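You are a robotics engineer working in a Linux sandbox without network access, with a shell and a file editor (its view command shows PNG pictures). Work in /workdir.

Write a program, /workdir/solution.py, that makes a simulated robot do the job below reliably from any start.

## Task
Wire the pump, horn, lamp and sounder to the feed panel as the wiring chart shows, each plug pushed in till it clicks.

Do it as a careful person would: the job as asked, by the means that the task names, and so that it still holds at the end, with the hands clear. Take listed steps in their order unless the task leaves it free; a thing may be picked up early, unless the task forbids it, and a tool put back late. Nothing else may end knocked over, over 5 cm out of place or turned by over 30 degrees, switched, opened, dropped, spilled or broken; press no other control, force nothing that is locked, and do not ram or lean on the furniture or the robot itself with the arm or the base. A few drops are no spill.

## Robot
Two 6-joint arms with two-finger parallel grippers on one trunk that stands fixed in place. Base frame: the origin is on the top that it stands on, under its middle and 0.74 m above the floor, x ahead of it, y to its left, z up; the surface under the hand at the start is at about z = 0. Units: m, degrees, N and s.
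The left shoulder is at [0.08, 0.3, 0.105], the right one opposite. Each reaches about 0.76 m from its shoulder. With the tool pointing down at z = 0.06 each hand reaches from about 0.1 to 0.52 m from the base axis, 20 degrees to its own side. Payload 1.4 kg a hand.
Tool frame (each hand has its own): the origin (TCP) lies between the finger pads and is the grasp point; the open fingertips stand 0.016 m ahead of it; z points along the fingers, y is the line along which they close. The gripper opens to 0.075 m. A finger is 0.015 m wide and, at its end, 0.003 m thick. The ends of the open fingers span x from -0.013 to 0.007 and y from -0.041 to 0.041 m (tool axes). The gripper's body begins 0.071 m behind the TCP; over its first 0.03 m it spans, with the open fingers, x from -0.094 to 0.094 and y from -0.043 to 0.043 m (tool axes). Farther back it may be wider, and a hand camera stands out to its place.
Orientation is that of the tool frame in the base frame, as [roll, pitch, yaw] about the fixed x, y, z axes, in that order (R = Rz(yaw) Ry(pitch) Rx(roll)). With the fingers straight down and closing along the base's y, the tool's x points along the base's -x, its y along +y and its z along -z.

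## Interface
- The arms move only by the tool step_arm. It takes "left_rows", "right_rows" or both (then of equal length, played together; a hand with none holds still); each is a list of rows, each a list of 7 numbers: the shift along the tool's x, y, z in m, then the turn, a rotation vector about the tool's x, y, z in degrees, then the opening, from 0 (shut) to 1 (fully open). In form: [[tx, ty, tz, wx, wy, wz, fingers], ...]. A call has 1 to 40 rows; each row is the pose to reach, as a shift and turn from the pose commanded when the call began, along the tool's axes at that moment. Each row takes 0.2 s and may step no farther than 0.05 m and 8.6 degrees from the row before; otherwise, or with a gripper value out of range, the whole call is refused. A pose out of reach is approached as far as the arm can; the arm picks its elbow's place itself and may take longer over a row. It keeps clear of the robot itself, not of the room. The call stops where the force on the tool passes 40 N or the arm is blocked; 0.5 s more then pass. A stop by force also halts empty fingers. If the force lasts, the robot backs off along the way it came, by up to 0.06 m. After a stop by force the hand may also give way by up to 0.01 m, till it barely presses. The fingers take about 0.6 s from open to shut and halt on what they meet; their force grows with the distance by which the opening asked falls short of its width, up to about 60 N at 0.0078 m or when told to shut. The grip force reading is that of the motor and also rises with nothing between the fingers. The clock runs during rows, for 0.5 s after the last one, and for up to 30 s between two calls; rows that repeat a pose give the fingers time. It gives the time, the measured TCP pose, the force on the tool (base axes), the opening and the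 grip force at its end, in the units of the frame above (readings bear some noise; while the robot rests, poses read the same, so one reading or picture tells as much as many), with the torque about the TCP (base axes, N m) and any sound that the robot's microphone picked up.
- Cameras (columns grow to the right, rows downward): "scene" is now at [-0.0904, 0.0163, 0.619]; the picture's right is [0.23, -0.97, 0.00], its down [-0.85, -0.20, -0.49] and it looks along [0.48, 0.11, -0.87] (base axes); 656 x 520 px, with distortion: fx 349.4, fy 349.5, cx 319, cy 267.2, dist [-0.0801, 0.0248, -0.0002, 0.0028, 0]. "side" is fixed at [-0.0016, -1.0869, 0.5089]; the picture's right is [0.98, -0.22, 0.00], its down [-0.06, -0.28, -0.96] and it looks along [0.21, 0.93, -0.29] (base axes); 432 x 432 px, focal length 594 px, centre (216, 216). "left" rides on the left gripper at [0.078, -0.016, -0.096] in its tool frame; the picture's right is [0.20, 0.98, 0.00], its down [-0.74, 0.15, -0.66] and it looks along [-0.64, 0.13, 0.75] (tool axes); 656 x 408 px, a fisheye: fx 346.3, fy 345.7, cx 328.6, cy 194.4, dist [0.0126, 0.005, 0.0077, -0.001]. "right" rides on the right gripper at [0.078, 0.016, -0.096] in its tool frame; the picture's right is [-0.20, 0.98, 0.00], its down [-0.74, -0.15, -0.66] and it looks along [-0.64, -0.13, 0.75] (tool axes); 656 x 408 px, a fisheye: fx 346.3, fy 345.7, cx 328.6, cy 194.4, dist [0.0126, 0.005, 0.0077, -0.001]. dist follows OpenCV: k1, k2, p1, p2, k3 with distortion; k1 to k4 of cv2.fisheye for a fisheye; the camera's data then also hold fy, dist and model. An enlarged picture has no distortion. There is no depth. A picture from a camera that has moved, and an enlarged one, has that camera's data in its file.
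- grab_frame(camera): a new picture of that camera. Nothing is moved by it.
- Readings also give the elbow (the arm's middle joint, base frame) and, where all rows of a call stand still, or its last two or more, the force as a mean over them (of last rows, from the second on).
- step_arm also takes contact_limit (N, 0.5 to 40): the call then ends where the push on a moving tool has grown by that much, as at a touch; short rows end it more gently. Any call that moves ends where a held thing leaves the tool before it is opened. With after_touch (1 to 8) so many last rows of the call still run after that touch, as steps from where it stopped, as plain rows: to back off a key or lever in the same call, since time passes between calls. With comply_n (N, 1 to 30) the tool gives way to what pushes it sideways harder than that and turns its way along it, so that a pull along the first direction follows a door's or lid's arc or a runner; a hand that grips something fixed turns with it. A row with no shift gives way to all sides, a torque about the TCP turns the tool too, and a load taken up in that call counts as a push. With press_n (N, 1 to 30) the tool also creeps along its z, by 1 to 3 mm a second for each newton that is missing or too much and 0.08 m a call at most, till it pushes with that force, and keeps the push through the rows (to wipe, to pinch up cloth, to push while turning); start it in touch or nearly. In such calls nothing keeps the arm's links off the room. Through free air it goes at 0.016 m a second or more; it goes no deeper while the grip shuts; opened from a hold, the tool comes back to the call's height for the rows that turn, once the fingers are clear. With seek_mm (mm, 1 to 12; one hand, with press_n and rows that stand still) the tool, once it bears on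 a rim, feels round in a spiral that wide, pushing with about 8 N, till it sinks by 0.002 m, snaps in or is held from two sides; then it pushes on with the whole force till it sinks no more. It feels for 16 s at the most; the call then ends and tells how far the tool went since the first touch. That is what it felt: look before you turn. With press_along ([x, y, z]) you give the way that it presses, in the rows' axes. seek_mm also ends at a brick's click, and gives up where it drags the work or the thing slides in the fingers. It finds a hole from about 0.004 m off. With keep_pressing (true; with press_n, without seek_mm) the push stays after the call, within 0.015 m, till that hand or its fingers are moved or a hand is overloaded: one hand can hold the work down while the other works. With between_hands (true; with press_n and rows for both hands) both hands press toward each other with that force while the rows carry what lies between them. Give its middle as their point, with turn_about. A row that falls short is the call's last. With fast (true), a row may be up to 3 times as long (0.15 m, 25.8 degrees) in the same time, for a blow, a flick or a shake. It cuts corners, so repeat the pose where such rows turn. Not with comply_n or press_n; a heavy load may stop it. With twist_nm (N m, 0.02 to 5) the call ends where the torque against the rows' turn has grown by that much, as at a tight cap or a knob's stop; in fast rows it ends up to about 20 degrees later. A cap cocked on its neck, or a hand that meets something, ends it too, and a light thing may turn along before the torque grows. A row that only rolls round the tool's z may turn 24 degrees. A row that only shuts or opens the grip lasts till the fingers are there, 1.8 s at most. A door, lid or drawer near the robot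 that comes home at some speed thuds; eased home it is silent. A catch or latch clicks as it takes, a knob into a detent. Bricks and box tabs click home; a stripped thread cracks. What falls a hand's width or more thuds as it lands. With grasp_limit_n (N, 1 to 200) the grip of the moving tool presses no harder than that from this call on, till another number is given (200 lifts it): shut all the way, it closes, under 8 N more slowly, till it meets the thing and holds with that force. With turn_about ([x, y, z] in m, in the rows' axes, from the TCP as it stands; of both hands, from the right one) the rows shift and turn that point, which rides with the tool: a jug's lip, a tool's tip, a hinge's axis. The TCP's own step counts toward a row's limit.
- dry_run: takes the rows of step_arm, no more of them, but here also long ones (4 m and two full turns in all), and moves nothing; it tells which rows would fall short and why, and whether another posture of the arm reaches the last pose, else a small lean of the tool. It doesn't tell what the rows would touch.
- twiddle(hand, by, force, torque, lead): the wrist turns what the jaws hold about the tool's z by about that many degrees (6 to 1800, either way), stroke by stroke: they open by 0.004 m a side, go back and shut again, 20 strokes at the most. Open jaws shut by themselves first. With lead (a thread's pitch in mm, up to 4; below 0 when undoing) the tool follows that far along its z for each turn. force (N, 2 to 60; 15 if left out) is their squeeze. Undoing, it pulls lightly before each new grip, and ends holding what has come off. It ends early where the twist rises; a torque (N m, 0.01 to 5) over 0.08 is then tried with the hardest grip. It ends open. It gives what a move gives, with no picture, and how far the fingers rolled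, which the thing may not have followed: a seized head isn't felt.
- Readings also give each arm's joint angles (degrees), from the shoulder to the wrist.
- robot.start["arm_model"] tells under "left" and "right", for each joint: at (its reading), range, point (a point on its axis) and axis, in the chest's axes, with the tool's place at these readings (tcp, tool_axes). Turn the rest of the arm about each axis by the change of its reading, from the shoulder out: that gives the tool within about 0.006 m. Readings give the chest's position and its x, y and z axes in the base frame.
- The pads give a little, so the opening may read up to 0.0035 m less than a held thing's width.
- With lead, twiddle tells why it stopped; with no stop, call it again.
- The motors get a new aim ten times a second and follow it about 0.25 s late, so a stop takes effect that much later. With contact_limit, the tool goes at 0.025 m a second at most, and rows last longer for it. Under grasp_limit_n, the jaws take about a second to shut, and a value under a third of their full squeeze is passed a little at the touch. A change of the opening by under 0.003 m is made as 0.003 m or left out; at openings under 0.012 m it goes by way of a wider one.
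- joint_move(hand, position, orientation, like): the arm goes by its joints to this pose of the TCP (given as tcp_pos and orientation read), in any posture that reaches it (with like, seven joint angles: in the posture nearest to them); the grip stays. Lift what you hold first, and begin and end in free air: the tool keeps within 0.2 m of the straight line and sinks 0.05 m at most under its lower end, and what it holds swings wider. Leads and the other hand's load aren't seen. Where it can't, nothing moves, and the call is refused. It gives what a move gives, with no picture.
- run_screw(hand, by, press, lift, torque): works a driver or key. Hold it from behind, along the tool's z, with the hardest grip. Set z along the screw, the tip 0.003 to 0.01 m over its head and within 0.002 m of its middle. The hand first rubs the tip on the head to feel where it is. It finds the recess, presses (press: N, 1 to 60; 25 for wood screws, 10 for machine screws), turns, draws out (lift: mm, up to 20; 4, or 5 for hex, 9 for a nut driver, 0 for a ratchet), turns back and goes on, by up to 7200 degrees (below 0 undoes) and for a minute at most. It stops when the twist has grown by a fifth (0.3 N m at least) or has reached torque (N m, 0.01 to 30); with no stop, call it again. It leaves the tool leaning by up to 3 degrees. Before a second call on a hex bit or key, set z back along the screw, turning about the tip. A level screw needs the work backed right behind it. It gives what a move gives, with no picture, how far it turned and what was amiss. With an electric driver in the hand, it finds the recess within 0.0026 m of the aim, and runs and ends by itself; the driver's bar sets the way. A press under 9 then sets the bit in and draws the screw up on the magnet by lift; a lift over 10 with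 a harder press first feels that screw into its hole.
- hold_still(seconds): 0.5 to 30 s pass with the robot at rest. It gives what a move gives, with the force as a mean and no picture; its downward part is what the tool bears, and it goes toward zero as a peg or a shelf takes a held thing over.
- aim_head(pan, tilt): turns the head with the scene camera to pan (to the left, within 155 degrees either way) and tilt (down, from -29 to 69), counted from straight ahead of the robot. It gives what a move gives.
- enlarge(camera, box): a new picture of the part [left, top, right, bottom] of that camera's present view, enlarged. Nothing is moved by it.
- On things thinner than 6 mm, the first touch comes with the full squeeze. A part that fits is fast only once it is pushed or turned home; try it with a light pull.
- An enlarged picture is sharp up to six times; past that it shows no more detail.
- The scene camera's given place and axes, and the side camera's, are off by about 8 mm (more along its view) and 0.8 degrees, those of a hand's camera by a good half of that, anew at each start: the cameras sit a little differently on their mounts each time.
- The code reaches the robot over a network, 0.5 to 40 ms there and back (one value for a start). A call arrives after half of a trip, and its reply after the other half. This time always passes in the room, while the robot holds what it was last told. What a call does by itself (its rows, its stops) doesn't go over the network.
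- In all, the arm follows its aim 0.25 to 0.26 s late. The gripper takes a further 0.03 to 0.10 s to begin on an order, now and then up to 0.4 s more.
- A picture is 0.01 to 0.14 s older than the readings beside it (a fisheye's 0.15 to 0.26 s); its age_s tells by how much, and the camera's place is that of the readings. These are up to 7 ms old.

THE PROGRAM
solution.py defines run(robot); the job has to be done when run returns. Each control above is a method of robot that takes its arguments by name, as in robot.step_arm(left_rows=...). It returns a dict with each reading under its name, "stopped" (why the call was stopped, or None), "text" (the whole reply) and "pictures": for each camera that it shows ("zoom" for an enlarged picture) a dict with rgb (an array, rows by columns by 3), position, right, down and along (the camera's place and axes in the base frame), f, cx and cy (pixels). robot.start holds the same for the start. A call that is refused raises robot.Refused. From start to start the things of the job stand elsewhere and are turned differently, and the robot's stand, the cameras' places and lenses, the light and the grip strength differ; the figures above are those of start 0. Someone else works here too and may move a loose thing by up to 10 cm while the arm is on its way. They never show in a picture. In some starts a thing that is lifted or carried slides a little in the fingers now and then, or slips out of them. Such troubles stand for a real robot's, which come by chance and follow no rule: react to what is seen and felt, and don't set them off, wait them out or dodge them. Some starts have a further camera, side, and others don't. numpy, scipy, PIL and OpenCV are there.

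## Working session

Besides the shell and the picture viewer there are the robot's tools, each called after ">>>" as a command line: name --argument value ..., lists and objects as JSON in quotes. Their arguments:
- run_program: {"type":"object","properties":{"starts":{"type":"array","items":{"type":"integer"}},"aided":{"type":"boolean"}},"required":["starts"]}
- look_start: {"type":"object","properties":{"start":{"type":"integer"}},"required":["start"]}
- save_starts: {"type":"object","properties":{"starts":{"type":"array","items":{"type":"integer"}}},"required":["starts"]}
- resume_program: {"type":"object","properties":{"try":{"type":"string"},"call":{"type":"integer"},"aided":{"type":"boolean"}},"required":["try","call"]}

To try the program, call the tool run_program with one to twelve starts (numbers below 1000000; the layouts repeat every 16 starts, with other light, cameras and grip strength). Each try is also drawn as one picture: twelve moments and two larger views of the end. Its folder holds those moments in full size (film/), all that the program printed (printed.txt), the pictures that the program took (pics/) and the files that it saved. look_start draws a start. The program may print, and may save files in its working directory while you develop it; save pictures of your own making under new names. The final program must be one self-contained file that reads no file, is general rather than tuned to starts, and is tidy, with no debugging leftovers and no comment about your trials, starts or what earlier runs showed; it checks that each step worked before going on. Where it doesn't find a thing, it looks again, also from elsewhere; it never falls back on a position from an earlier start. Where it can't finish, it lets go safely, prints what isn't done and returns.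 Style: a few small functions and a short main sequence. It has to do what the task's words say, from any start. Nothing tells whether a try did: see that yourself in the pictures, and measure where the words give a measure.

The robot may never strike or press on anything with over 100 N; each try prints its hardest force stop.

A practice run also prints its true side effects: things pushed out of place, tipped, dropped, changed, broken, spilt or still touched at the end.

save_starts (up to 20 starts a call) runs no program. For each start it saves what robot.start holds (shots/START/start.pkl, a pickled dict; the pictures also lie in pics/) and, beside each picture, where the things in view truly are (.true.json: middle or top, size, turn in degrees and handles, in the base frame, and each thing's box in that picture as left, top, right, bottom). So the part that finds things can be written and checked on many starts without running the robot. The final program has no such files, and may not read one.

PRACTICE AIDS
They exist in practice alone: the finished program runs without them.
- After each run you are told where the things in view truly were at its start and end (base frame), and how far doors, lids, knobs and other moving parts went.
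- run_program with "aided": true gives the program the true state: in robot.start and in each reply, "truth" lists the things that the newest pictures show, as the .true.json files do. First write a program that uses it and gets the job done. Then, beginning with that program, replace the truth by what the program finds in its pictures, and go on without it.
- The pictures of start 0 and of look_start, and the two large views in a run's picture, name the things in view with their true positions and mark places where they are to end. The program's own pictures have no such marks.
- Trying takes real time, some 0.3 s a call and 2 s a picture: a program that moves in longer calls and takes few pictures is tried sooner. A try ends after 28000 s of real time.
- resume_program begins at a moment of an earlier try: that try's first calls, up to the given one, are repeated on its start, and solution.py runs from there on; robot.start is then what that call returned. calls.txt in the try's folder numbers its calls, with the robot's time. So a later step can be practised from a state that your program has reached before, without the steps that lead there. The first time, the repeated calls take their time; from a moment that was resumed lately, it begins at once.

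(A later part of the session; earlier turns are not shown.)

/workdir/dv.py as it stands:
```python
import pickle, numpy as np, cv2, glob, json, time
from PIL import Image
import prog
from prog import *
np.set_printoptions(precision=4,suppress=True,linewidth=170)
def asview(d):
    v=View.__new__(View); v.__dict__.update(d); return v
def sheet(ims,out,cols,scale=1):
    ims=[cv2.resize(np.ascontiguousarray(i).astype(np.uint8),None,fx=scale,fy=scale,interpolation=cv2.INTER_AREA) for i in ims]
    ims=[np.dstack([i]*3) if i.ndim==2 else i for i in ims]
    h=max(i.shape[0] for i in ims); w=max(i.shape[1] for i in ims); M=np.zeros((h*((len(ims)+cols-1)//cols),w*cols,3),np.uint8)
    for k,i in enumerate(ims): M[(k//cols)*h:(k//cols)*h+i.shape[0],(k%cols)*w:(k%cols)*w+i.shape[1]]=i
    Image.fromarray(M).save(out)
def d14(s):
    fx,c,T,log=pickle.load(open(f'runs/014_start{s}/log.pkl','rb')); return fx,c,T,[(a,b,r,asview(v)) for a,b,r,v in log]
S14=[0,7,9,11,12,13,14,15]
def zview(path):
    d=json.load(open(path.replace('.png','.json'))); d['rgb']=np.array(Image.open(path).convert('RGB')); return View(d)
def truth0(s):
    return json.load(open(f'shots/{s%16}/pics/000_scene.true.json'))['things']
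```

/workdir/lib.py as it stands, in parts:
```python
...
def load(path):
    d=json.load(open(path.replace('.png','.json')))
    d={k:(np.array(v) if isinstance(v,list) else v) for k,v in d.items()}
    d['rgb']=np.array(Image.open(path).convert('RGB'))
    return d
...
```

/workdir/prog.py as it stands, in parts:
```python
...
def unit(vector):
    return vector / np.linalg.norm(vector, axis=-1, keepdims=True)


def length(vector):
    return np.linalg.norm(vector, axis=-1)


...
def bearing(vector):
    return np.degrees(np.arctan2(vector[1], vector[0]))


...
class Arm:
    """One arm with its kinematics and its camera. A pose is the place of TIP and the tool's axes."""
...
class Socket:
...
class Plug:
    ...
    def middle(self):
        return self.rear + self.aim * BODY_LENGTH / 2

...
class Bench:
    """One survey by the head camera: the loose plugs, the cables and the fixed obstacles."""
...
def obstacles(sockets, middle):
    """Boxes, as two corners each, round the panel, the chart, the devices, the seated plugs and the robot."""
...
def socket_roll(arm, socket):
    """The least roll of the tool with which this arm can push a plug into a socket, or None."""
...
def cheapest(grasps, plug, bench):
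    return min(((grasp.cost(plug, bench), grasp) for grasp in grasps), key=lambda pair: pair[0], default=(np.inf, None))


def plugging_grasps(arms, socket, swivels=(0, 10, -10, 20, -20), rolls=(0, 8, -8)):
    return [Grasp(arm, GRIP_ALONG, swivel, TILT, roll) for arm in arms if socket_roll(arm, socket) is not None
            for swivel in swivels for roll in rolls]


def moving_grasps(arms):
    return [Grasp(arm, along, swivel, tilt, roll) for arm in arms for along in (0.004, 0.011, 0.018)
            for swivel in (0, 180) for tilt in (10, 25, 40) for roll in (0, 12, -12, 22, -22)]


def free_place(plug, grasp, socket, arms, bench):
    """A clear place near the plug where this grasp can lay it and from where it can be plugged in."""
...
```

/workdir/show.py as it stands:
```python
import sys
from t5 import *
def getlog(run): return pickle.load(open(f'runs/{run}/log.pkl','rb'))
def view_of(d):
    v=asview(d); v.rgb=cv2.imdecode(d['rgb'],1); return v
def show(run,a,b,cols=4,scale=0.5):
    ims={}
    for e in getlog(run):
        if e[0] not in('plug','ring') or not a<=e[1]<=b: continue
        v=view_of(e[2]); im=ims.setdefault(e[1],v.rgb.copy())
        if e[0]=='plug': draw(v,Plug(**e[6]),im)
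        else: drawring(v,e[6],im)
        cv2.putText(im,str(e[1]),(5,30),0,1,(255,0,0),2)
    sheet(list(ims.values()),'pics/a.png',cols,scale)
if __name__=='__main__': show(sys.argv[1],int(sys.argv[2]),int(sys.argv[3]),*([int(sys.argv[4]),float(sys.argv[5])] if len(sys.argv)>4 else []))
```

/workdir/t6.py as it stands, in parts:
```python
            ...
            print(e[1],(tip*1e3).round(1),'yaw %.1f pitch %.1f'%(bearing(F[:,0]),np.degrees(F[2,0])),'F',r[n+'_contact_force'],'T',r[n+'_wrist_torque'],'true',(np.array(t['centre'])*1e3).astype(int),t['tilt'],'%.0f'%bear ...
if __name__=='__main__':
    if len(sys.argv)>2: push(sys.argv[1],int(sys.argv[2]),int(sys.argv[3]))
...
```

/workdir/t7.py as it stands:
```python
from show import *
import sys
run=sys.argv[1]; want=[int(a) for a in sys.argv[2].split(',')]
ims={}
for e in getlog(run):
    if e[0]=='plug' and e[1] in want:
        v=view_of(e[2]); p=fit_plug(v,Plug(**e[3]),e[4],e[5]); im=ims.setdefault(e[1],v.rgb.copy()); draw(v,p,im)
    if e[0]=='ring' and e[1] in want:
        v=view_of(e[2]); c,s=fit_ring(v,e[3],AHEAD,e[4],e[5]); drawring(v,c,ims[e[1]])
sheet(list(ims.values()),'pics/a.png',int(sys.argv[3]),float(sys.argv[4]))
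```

View /workdir/pics/a.png

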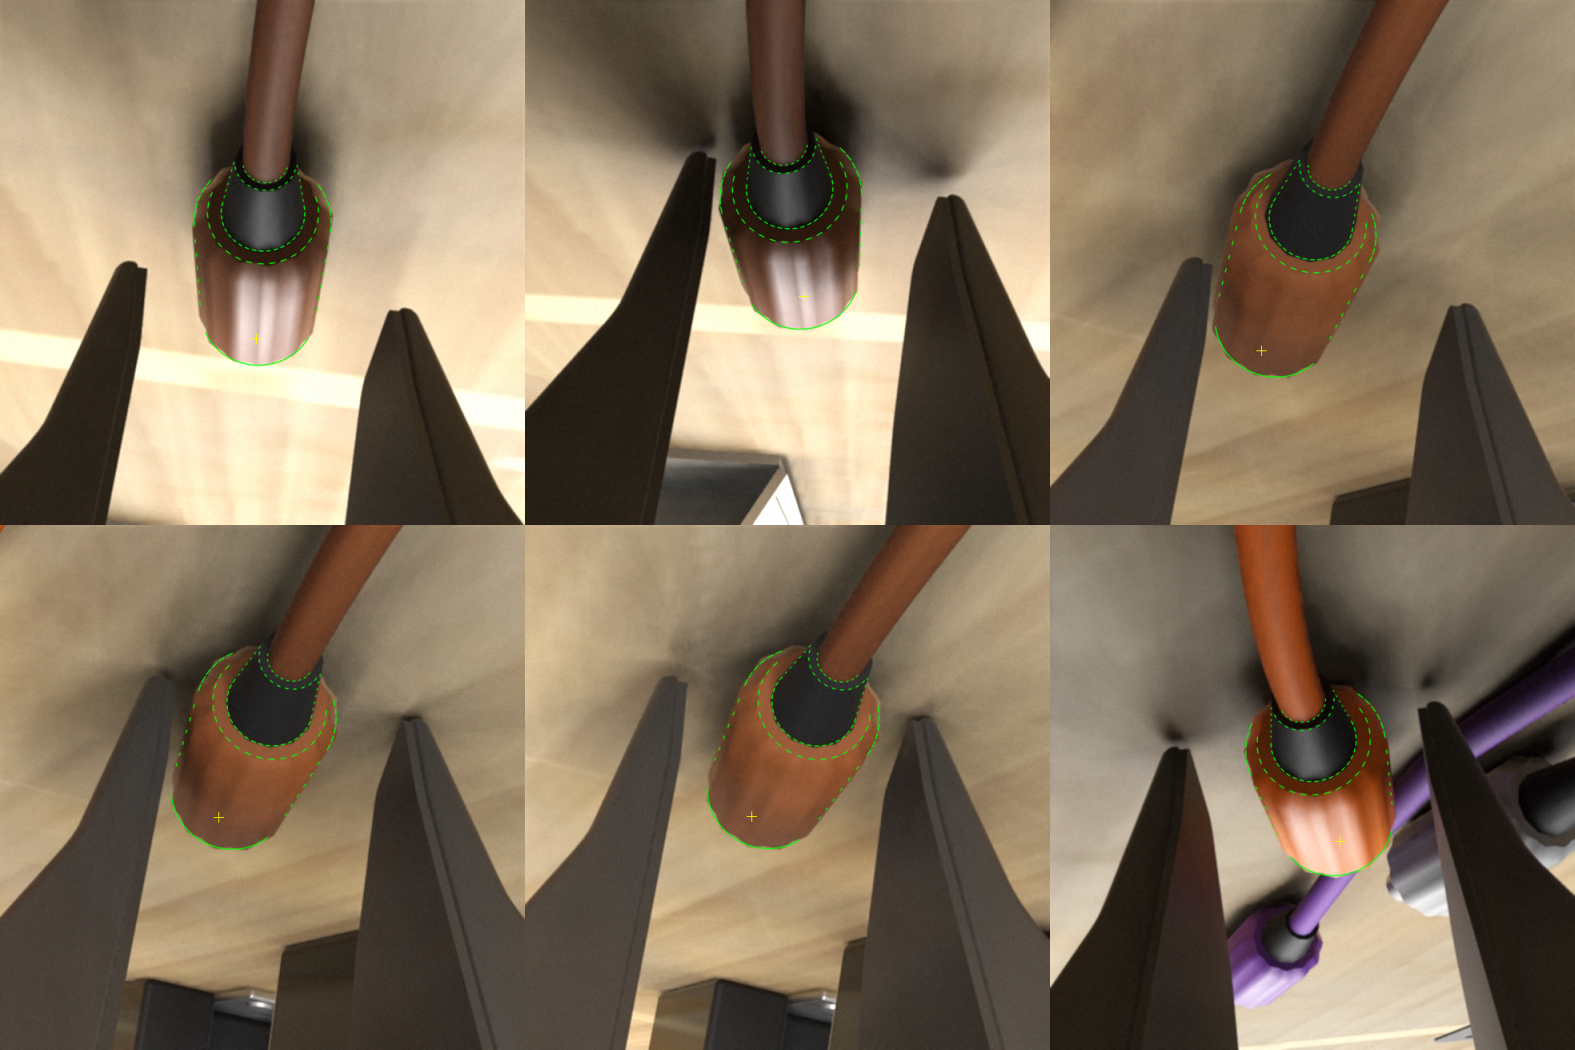

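```bash
cd /workdir
cat > sim0.py <<'E'
from dv import *
class FakeRobot:
    def __init__(s,n): s.start=pickle.load(open(f'shots/{n}/start.pkl','rb'))
def world(n):
    T=truth0(n); rack=[t for t in T if 'rack' in t['name']][0]['centre']; fx=rack[0]+.015; c=rack[1]+.515
    ys=dict(zip(['pump','horn','1','2','3','4','lamp','sounder'],c+np.array([.31,.19,.072,.024,-.024,-.072,-.19,-.31])))
    S=[]
    for f,col,d in (('1','orange','horn'),('2','grey','lamp'),('3','brown','pump'),('4','purple','sounder')):
        S+=[Socket('feed'+f,np.array([fx,ys[f],.035]),col,True),Socket(d,np.array([fx,ys[d],.035]),col)]
    P=[]
    for t in T:
        if t['name'].endswith('plug'):
            lead=[l for l in T if l['name']==t['name'].replace('plug','lead')][0]
            cc=min(np.array(lead['corners']),key=lambda k:length(k-t['centre'])); a=unit((t['centre']-cc)*[1,1,0])
            P.append(Plug(t['name'].split()[0],np.array(t['centre'])-.014*a,a,1))
    b=Bench.__new__(Bench); b.sockets=S; b.middle=np.array([fx,c,.035]); b.boxes=obstacles(S,b.middle); b.plugs=P; b.clutter=lambda p,c:0
    r=FakeRobot(n); return b,[Arm(r,k) for k in ('left','right')]
if __name__=='__main__':
    for n in range(16):
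        b,arms=world(n); out=[]
        for p in b.plugs:
            cs=[cheapest(plugging_grasps(arms,s),p,b)[0] for s in b.sockets if s.colour==p.colour]
            out.append('%s(%d,%d,%d)%s'%(p.colour[0],p.middle[0]*100,p.middle[1]*100,bearing(p.aim),''.join('-' if c==np.inf else k for c,k in zip(cs,'FD'))))
        print(n,'x%.2f c%.2f'%tuple(b.middle[:2]),''.join({(1,1):'B',(1,0):'L',(0,1):'R',(0,0):'?'}[tuple(int(socket_roll(a,s) is not None) for a in arms)] for s in sorted(b.sockets,key=lambda s:-s.place[1])),' '.join(out))
E
time python sim0.py
```

```text
0 x0.42 c0.12 LLBBBBBB o(35,28,82)FD o(29,-20,-97)FD g(18,32,90)FD g(16,-16,-92)FD b(39,29,87)FD b(38,-19,-90)FD p(23,33,90)FD p(23,-16,-90)FD
1 x0.38 c0.07 LLBBBBBR o(34,39,79)FD o(25,-8,-100)FD g(13,28,92)FD g(16,-20,-85)FD b(34,31,87)FD b(33,-17,-92)FD p(29,40,87)F- p(31,-8,-100)F-
2 x0.42 c0.02 LLBBBBBR o(40,11,61)-- o(25,-35,-107)F- g(17,21,92)FD g(18,-27,-90)FD b(36,21,82)FD b(35,-27,-92)F- p(35,34,77)F- p(24,-12,-102)F-
3 x0.42 c-0.03 LBBBBBRR o(24,8,116)FD o(26,-38,-102)FD g(21,11,82)FD g(15,-37,-97)-- b(35,30,90)FD b(36,-18,-90)FD p(22,18,94)FD p(26,-30,-85)FD
4 x0.38 c0.02 LBBBBBBR o(22,20,77)FD o(25,-28,-84)FD g(15,31,85)FD g(11,-17,-92)FD b(24,28,113)F- b(33,-18,-87)FD p(32,33,82)F- p(19,-13,-102)F-
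5 x0.42 c-0.03 LBBBBBRR o(28,14,87)FD o(26,-34,-92)FD g(23,29,87)FD g(19,-19,-92)F- b(36,15,84)F- b(32,-33,-95)F- p(40,30,85)F- p(36,-18,-92)F-
6 x0.38 c0.02 LBBBBBBR o(32,14,87)FD o(27,-34,-94)FD g(25,34,80)FD g(17,-14,-100)FD b(31,22,92)F- b(34,-26,-85)FD p(16,26,87)FD p(13,-22,-92)F-
7 x0.38 c0.02 LBBBBBBR o(34,26,87)FD o(33,-22,-90)FD g(12,27,90)-- g(12,-22,-90)FD b(29,23,85)F- b(25,-25,-94)FD p(27,36,90)F- p(33,-11,-66)FD
8 x0.33 c0.02 LBBBBBBR o(29,22,84)FD o(19,-25,-100)FD g(11,14,90)FD g(12,-34,-90)-- b(25,29,97)F- b(26,-18,-87)FD p(17,38,102)-- p(29,-8,-66)F-
9 x0.38 c-0.03 LBBBBBRR o(22,11,92)FD o(24,-37,-87)FD g(16,15,87)FD g(13,-33,-92)-- b(34,27,90)FD b(33,-21,-90)FD p(25,21,95)FD p(29,-27,-85)FD
10 x0.38 c0.12 LLBBBBBB o(33,27,80)FD o(26,-21,-97)FD g(20,47,74)FD g(7,0,-105)FD b(29,37,97)FD b(32,-11,-99)FD p(25,48,90)FD p(26,0,-90)FD
11 x0.42 c-0.03 LBBBBBRR o(37,24,92)FD o(39,-24,-87)FD g(21,22,92)FD g(23,-26,-74)FD b(34,23,92)F- b(35,-25,-87)FD p(26,13,79)FD p(16,-34,-87)--
12 x0.42 c-0.03 LBBBBBRR o(36,10,82)FD o(29,-37,-97)FD g(17,21,90)FD g(16,-27,-90)F- b(36,30,85)FD b(40,-17,-64)FD p(25,16,87)FD p(21,-32,-94)--
13 x0.42 c-0.03 LBBBBBRR o(37,11,92)FD o(40,-37,-87)FD g(19,26,82)FD g(13,-22,-97)F- b(33,20,92)F- b(37,-28,-85)F- p(29,33,97)F- p(41,-14,-64)--
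14 x0.33 c0.02 LBBBBBBR o(29,26,90)FD o(33,-21,-77)-- g(9,15,97)FD g(16,-33,-82)-- b(23,14,97)F- b(30,-33,-82)F- p(17,35,90)-- p(15,-13,-90)F-
15 x0.38 c-0.03 LBBBBBRR o(28,31,87)FD o(26,-17,-90)FD g(14,25,87)FD g(12,-23,-92)F- b(34,9,79)F- b(25,-38,-99)F- p(23,27,90)FD p(22,-21,-90)F-
real	0m21.352s
user	0m21.327s
sys	0m0.078s
```

```bash
cd /workdir && python t6.py 015_start15 62 85 | cut -c1-150; python t6.py 015_start3 112 128 | cut -c1-150
```

```text
62 [337.3 152.5  34.6] yaw -1.7 pitch 7.9 F [-4.2, 1.9, -1.4] T [0.03, 0.03, 0.07] true [344 159  33] 93 -2
64 [338.  153.   34.3] yaw -1.6 pitch 7.9 F [-4.7, 2.3, -1.3] T [0.05, 0.04, 0.12] true [345 160  32] 93 -2
65 [339.5 152.3  35.1] yaw -1.6 pitch 7.9 F [-3.3, 2.2, -1.5] T [0.09, 0.02, 0.08] true [346 159  33] 93 -2
66 [339.5 152.6  35.2] yaw -1.6 pitch 7.9 F [-0.6, -1.2, -0.1] T [0.02, 0.03, 0.09] true [346 160  33] 93 0
67 [339.5 153.6  35.1] yaw -1.6 pitch 7.9 F [2.8, -4.2, 1.0] T [0.05, 0.04, 0.07] true [346 160  33] 93 -3
68 [338.5 153.2  34.2] yaw -1.6 pitch 7.8 F [3.0, -3.6, 0.6] T [0.03, 0.03, 0.04] true [346 161  32] 93 0
69 [340.6 154.3  34.8] yaw -1.6 pitch 7.9 F [-4.4, 1.8, -0.9] T [0.07, 0.05, 0.07] true [347 161  33] 93 -3
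70 [343.4 153.7  34.4] yaw -1.6 pitch 7.8 F [-4.2, 1.5, -1.0] T [0.04, 0.05, 0.05] true [350 160  32] 93 -2
71 [345.  154.4  34.6] yaw -1.8 pitch 7.6 F [-8.0, 2.9, 1.9] T [-0.04, -0.16, 0.12] true [351 161  33] 93 -3
72 [345.6 154.8  34.3] yaw -1.9 pitch 7.2 F [-10.0, 3.1, 3.9] T [0.01, -0.2, 0.14] true [352 161  33] 92 -2
73 [346.9 154.5  35. ] yaw -1.7 pitch 8.0 F [-3.5, -1.0, 4.6] T [0.09, 0.08, 0.04] true [353 161  33] 93 -2
74 [348.7 155.   35.1] yaw -1.5 pitch 8.2 F [-11.1, 3.6, 2.9] T [0.07, 0.13, 0.03] true [354 161  33] 93 0
75 [349.7 155.1  35.4] yaw -1.4 pitch 8.4 F [-14.0, 2.3, 4.1] T [0.1, 0.03, 0.1] true [355 161  33] 93 0
76 [350.6 155.5  35.2] yaw -1.3 pitch 8.3 F [-17.1, 1.7, 7.0] T [0.13, 0.04, 0.08] true [355 161  33] 93 0
77 [351.4 155.6  35.7] yaw -1.3 pitch 8.2 F [-17.8, 3.2, 5.3] T [0.08, 0.06, 0.08] true [355 161  33] 93 0
78 [352.  155.6  35.9] yaw -1.2 pitch 8.3 F [-22.6, 3.2, 4.9] T [0.1, -0.01, 0.15] true [355 161  33] 94 0
79 [352.9 156.1  35.8] yaw -1.2 pitch 8.2 F [-27.6, 4.9, 7.4] T [-0.01, -0.04, 0.13] true [356 161  32] 94 0
80 [353.6 156.3  35.5] yaw -1.2 pitch 8.2 F [-30.1, 3.6, 10.2] T [0.18, 0.07, 0.16] true [356 161  32] 95 0
81 [354.2 156.3  35.1] yaw -1.2 pitch 8.1 F [-31.2, 6.7, 7.1] T [-0.05, 0.09, 0.13] true [356 161  32] 96 0
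82 [354.6 156.3  35.4] yaw -1.2 pitch 8.2 F [-26.6, 3.3, 8.0] T [0.09, 0.29, 0.11] true [356 161  32] 97 0
83 [354.8 156.5  35.4] yaw -1.2 pitch 8.2 F [-26.1, 3.0, 10.3] T [0.2, 0.5, 0.08] true [356 161  31] 97 0
84 [355.3 156.5  35.5] yaw -1.2 pitch 8.2 F [-29.7, 4.7, 9.7] T [-0.06, 0.27, 0.12] true [356 161  31] 97 -3
85 [350.9 155.1  32.9] yaw -1.7 pitch 7.2 F [-3.5, -2.9, 0.6] T [0.13, 0.11, 0.04] true [356 161  31] 97 -3
112 [380.3 277.3  25.8] yaw -0.7 pitch -7.3 F [0.0, 0.4, -3.4] T [0.03, -0.06, 0.04] true [390 277  34] 89 2
114 [384.1 276.   26.8] yaw -0.9 pitch -7.1 F [-6.0, -0.1, -1.8] T [0.02, -0.03, 0.02] true [393 277  36] 90 3
115 [384.4 277.   26.6] yaw -0.7 pitch -7.2 F [-2.1, -0.3, 1.3] T [0.0, 0.01, 0.03] true [393 277  36] 90 3
116 [383.9 276.1  25.5] yaw -0.9 pitch -7.4 F [-2.8, 0.0, 0.0] T [0.01, 0.03, 0.04] true [393 277  35] 89 2
117 [385.3 276.1  26. ] yaw -0.8 pitch -7.2 F [-6.1, 0.2, -2.3] T [0.03, -0.01, 0.03] true [395 277  35] 90 2
118 [385.2 277.1  26.4] yaw -0.7 pitch -7.2 F [-1.1, 0.2, 0.4] T [0.02, -0.02, 0.03] true [395 277  35] 90 2
119 [386.6 276.8  25.7] yaw -0.7 pitch -7.3 F [-4.9, -0.4, -1.2] T [0.05, 0.01, 0.06] true [396 277  35] 89 2
120 [391.2 276.4  26.1] yaw -0.8 pitch -7.3 F [-5.1, 0.7, -1.9] T [0.02, -0.08, 0.04] true [400 276  35] 89 3
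121 [391.3 276.5  25.9] yaw -0.8 pitch -7.5 F [-5.5, -0.3, -2.3] T [0.02, -0.07, 0.05] true [400 276  35] 89 3
122 [391.2 276.8  25.6] yaw -0.6 pitch -8.0 F [-5.8, 1.0, -2.1] T [0.02, -0.11, 0.01] true [400 276  35] 89 3
123 [392.1 276.6  25.9] yaw -0.7 pitch -7.7 F [-3.1, 0.2, 2.3] T [0.03, 0.11, 0.07] true [400 276  35] 89 3
124 [392.5 276.2  25.9] yaw -0.9 pitch -7.6 F [-5.8, 0.9, 2.5] T [-0.05, 0.13, 0.02] true [400 276  34] 89 3
125 [393.2 276.9  26.2] yaw -0.8 pitch -7.5 F [-11.7, -0.1, 1.3] T [-0.02, -0.04, 0.02] true [401 276  34] 89 2
126 [393.7 277.2  26.4] yaw -0.7 pitch -7.4 F [-14.4, 1.8, 0.7] T [0.0, -0.06, 0.0] true [401 276  34] 89 2
127 [398.9 278.4  26.4] yaw -0.5 pitch -6.6 F [-18.6, 1.6, 0.2] T [0.0, 0.02, 0.03] true [405 279  34] 90 2
128 [404.  278.9  26.5] yaw -0.5 pitch -6.5 F [-21.6, 1.8, -2.0] T [0.01, -0.12, 0.04] true [410 279  34] 90 2
```

```bash
cd /workdir && cat > t8.py <<'E'
from sim0 import *
for n in range(16):
    b,arms=world(n); out=[]
    for s in b.sockets:
        P=sorted([p for p in b.plugs if p.colour==s.colour],key=lambda p:-p.middle[1]); left=(s.colour in('orange','brown'))!=s.feed
        p=P[0] if left else P[1]
        if cheapest(plugging_grasps(arms,s),p,b)[0]<np.inf: continue
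        t=time.time(); c,g=cheapest(moving_grasps(arms),p,b); t1=time.time()-t
        q=free_place(p,g,s,arms,b) if c<np.inf else None
        print(n,s.name,'(%d,%d,%d)'%(p.middle[0]*100,p.middle[1]*100,bearing(p.aim)),'%.1f'%c,*((g.arm.name,g.along,g.swivel,g.tilt,g.roll) if c<np.inf else ()),'->','(%d,%d,%d)'%(q.middle[0]*100,q.middle[1]*100,bearing(q.aim)) if q else None,'%.1f %.1fs'%(t1,time.time()-t))
E
python t8.py
```

```text
1 sounder (31,-8,-100) 0.0 right 0.004 180 25 0 -> (27,-10,-40) 0.4 2.8s
2 horn (40,11,61) 2.3 right 0.004 0 40 -12 -> (35,10,31) 0.1 0.3s
2 sounder (24,-12,-102) 0.0 left 0.004 0 25 0 -> (25,-15,-42) 0.7 2.7s
3 lamp (15,-37,-97) 0.5 right 0.018 0 10 0 -> (21,-40,-97) 0.4 0.6s
4 pump (24,28,113) 0.0 left 0.004 180 10 0 -> (30,32,83) 0.7 1.8s
4 sounder (19,-13,-102) 0.0 left 0.004 0 10 0 -> (29,-9,-42) 0.6 3.3s
5 lamp (19,-19,-92) 0.0 left 0.004 0 25 0 -> (23,-21,-32) 0.5 2.3s
5 pump (36,15,84) 0.0 left 0.004 0 10 0 -> (34,18,54) 0.4 0.6s
5 sounder (36,-18,-92) 0.0 right 0.004 180 10 0 -> (34,-20,-62) 0.5 0.7s
6 pump (31,22,92) 0.0 left 0.004 0 10 0 -> (30,25,62) 0.5 0.7s
6 sounder (13,-22,-92) 0.0 left 0.004 0 40 0 -> (23,-22,-32) 0.3 2.7s
7 feed2 (12,27,90) 2.3 right 0.004 0 40 22 -> (18,27,90) 0.2 0.3s
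7 pump (29,23,85) 0.0 left 0.004 0 10 0 -> (28,19,55) 0.6 0.9s
8 lamp (12,-34,-90) inf -> None 0.2 0.2s
8 pump (25,29,97) 0.0 left 0.004 0 10 0 -> (24,32,67) 0.6 0.8s
8 feed4 (17,38,102) 0.0 left 0.004 0 10 0 -> (22,38,72) 0.6 0.7s
8 sounder (29,-8,-66) 0.8 left 0.004 0 25 12 -> (25,-11,-36) 0.2 0.6s
9 lamp (13,-33,-92) 2.2 left 0.004 0 40 -22 -> (22,-33,-62) 0.2 0.8s
11 pump (34,23,92) 0.0 left 0.004 0 10 0 -> (34,20,62) 0.5 0.7s
11 sounder (16,-34,-87) 0.0 left 0.004 0 40 0 -> (24,-30,-57) 0.4 1.1s
12 lamp (16,-27,-90) 0.0 left 0.004 0 40 0 -> (24,-30,-59) 0.4 1.4s
12 sounder (21,-32,-94) 0.0 left 0.004 0 40 0 -> (26,-29,-64) 0.6 1.3s
13 lamp (13,-22,-97) 0.0 left 0.004 0 40 0 -> (23,-22,-37) 0.3 2.5s
13 pump (33,20,92) 0.0 left 0.004 180 10 0 -> (34,23,62) 0.5 0.9s
13 sounder (41,-14,-64) 3.2 right 0.004 180 10 -22 -> (34,-20,-64) 0.1 0.2s
14 feed1 (33,-21,-77) 2.1 left 0.004 0 40 12 -> (24,-21,-77) 0.2 0.2s
14 lamp (16,-33,-82) 0.7 right 0.018 0 10 0 -> (20,-30,-82) 0.4 0.4s
14 pump (23,14,97) 0.0 left 0.004 180 10 0 -> (25,11,37) 0.6 1.8s
14 feed4 (17,35,90) 0.0 left 0.004 0 10 0 -> (21,38,90) 0.4 0.5s
14 sounder (15,-13,-90) 0.0 left 0.004 0 10 0 -> (25,-9,-29) 0.5 2.2s
15 lamp (12,-23,-92) 1.4 left 0.004 0 40 0 -> (24,-29,-62) 0.2 2.1s
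15 pump (34,9,79) 0.8 left 0.004 180 10 12 -> (30,15,49) 0.3 0.9s
15 sounder (22,-21,-90) 0.0 left 0.004 0 25 0 -> (28,-21,-59) 0.6 1.5s
```

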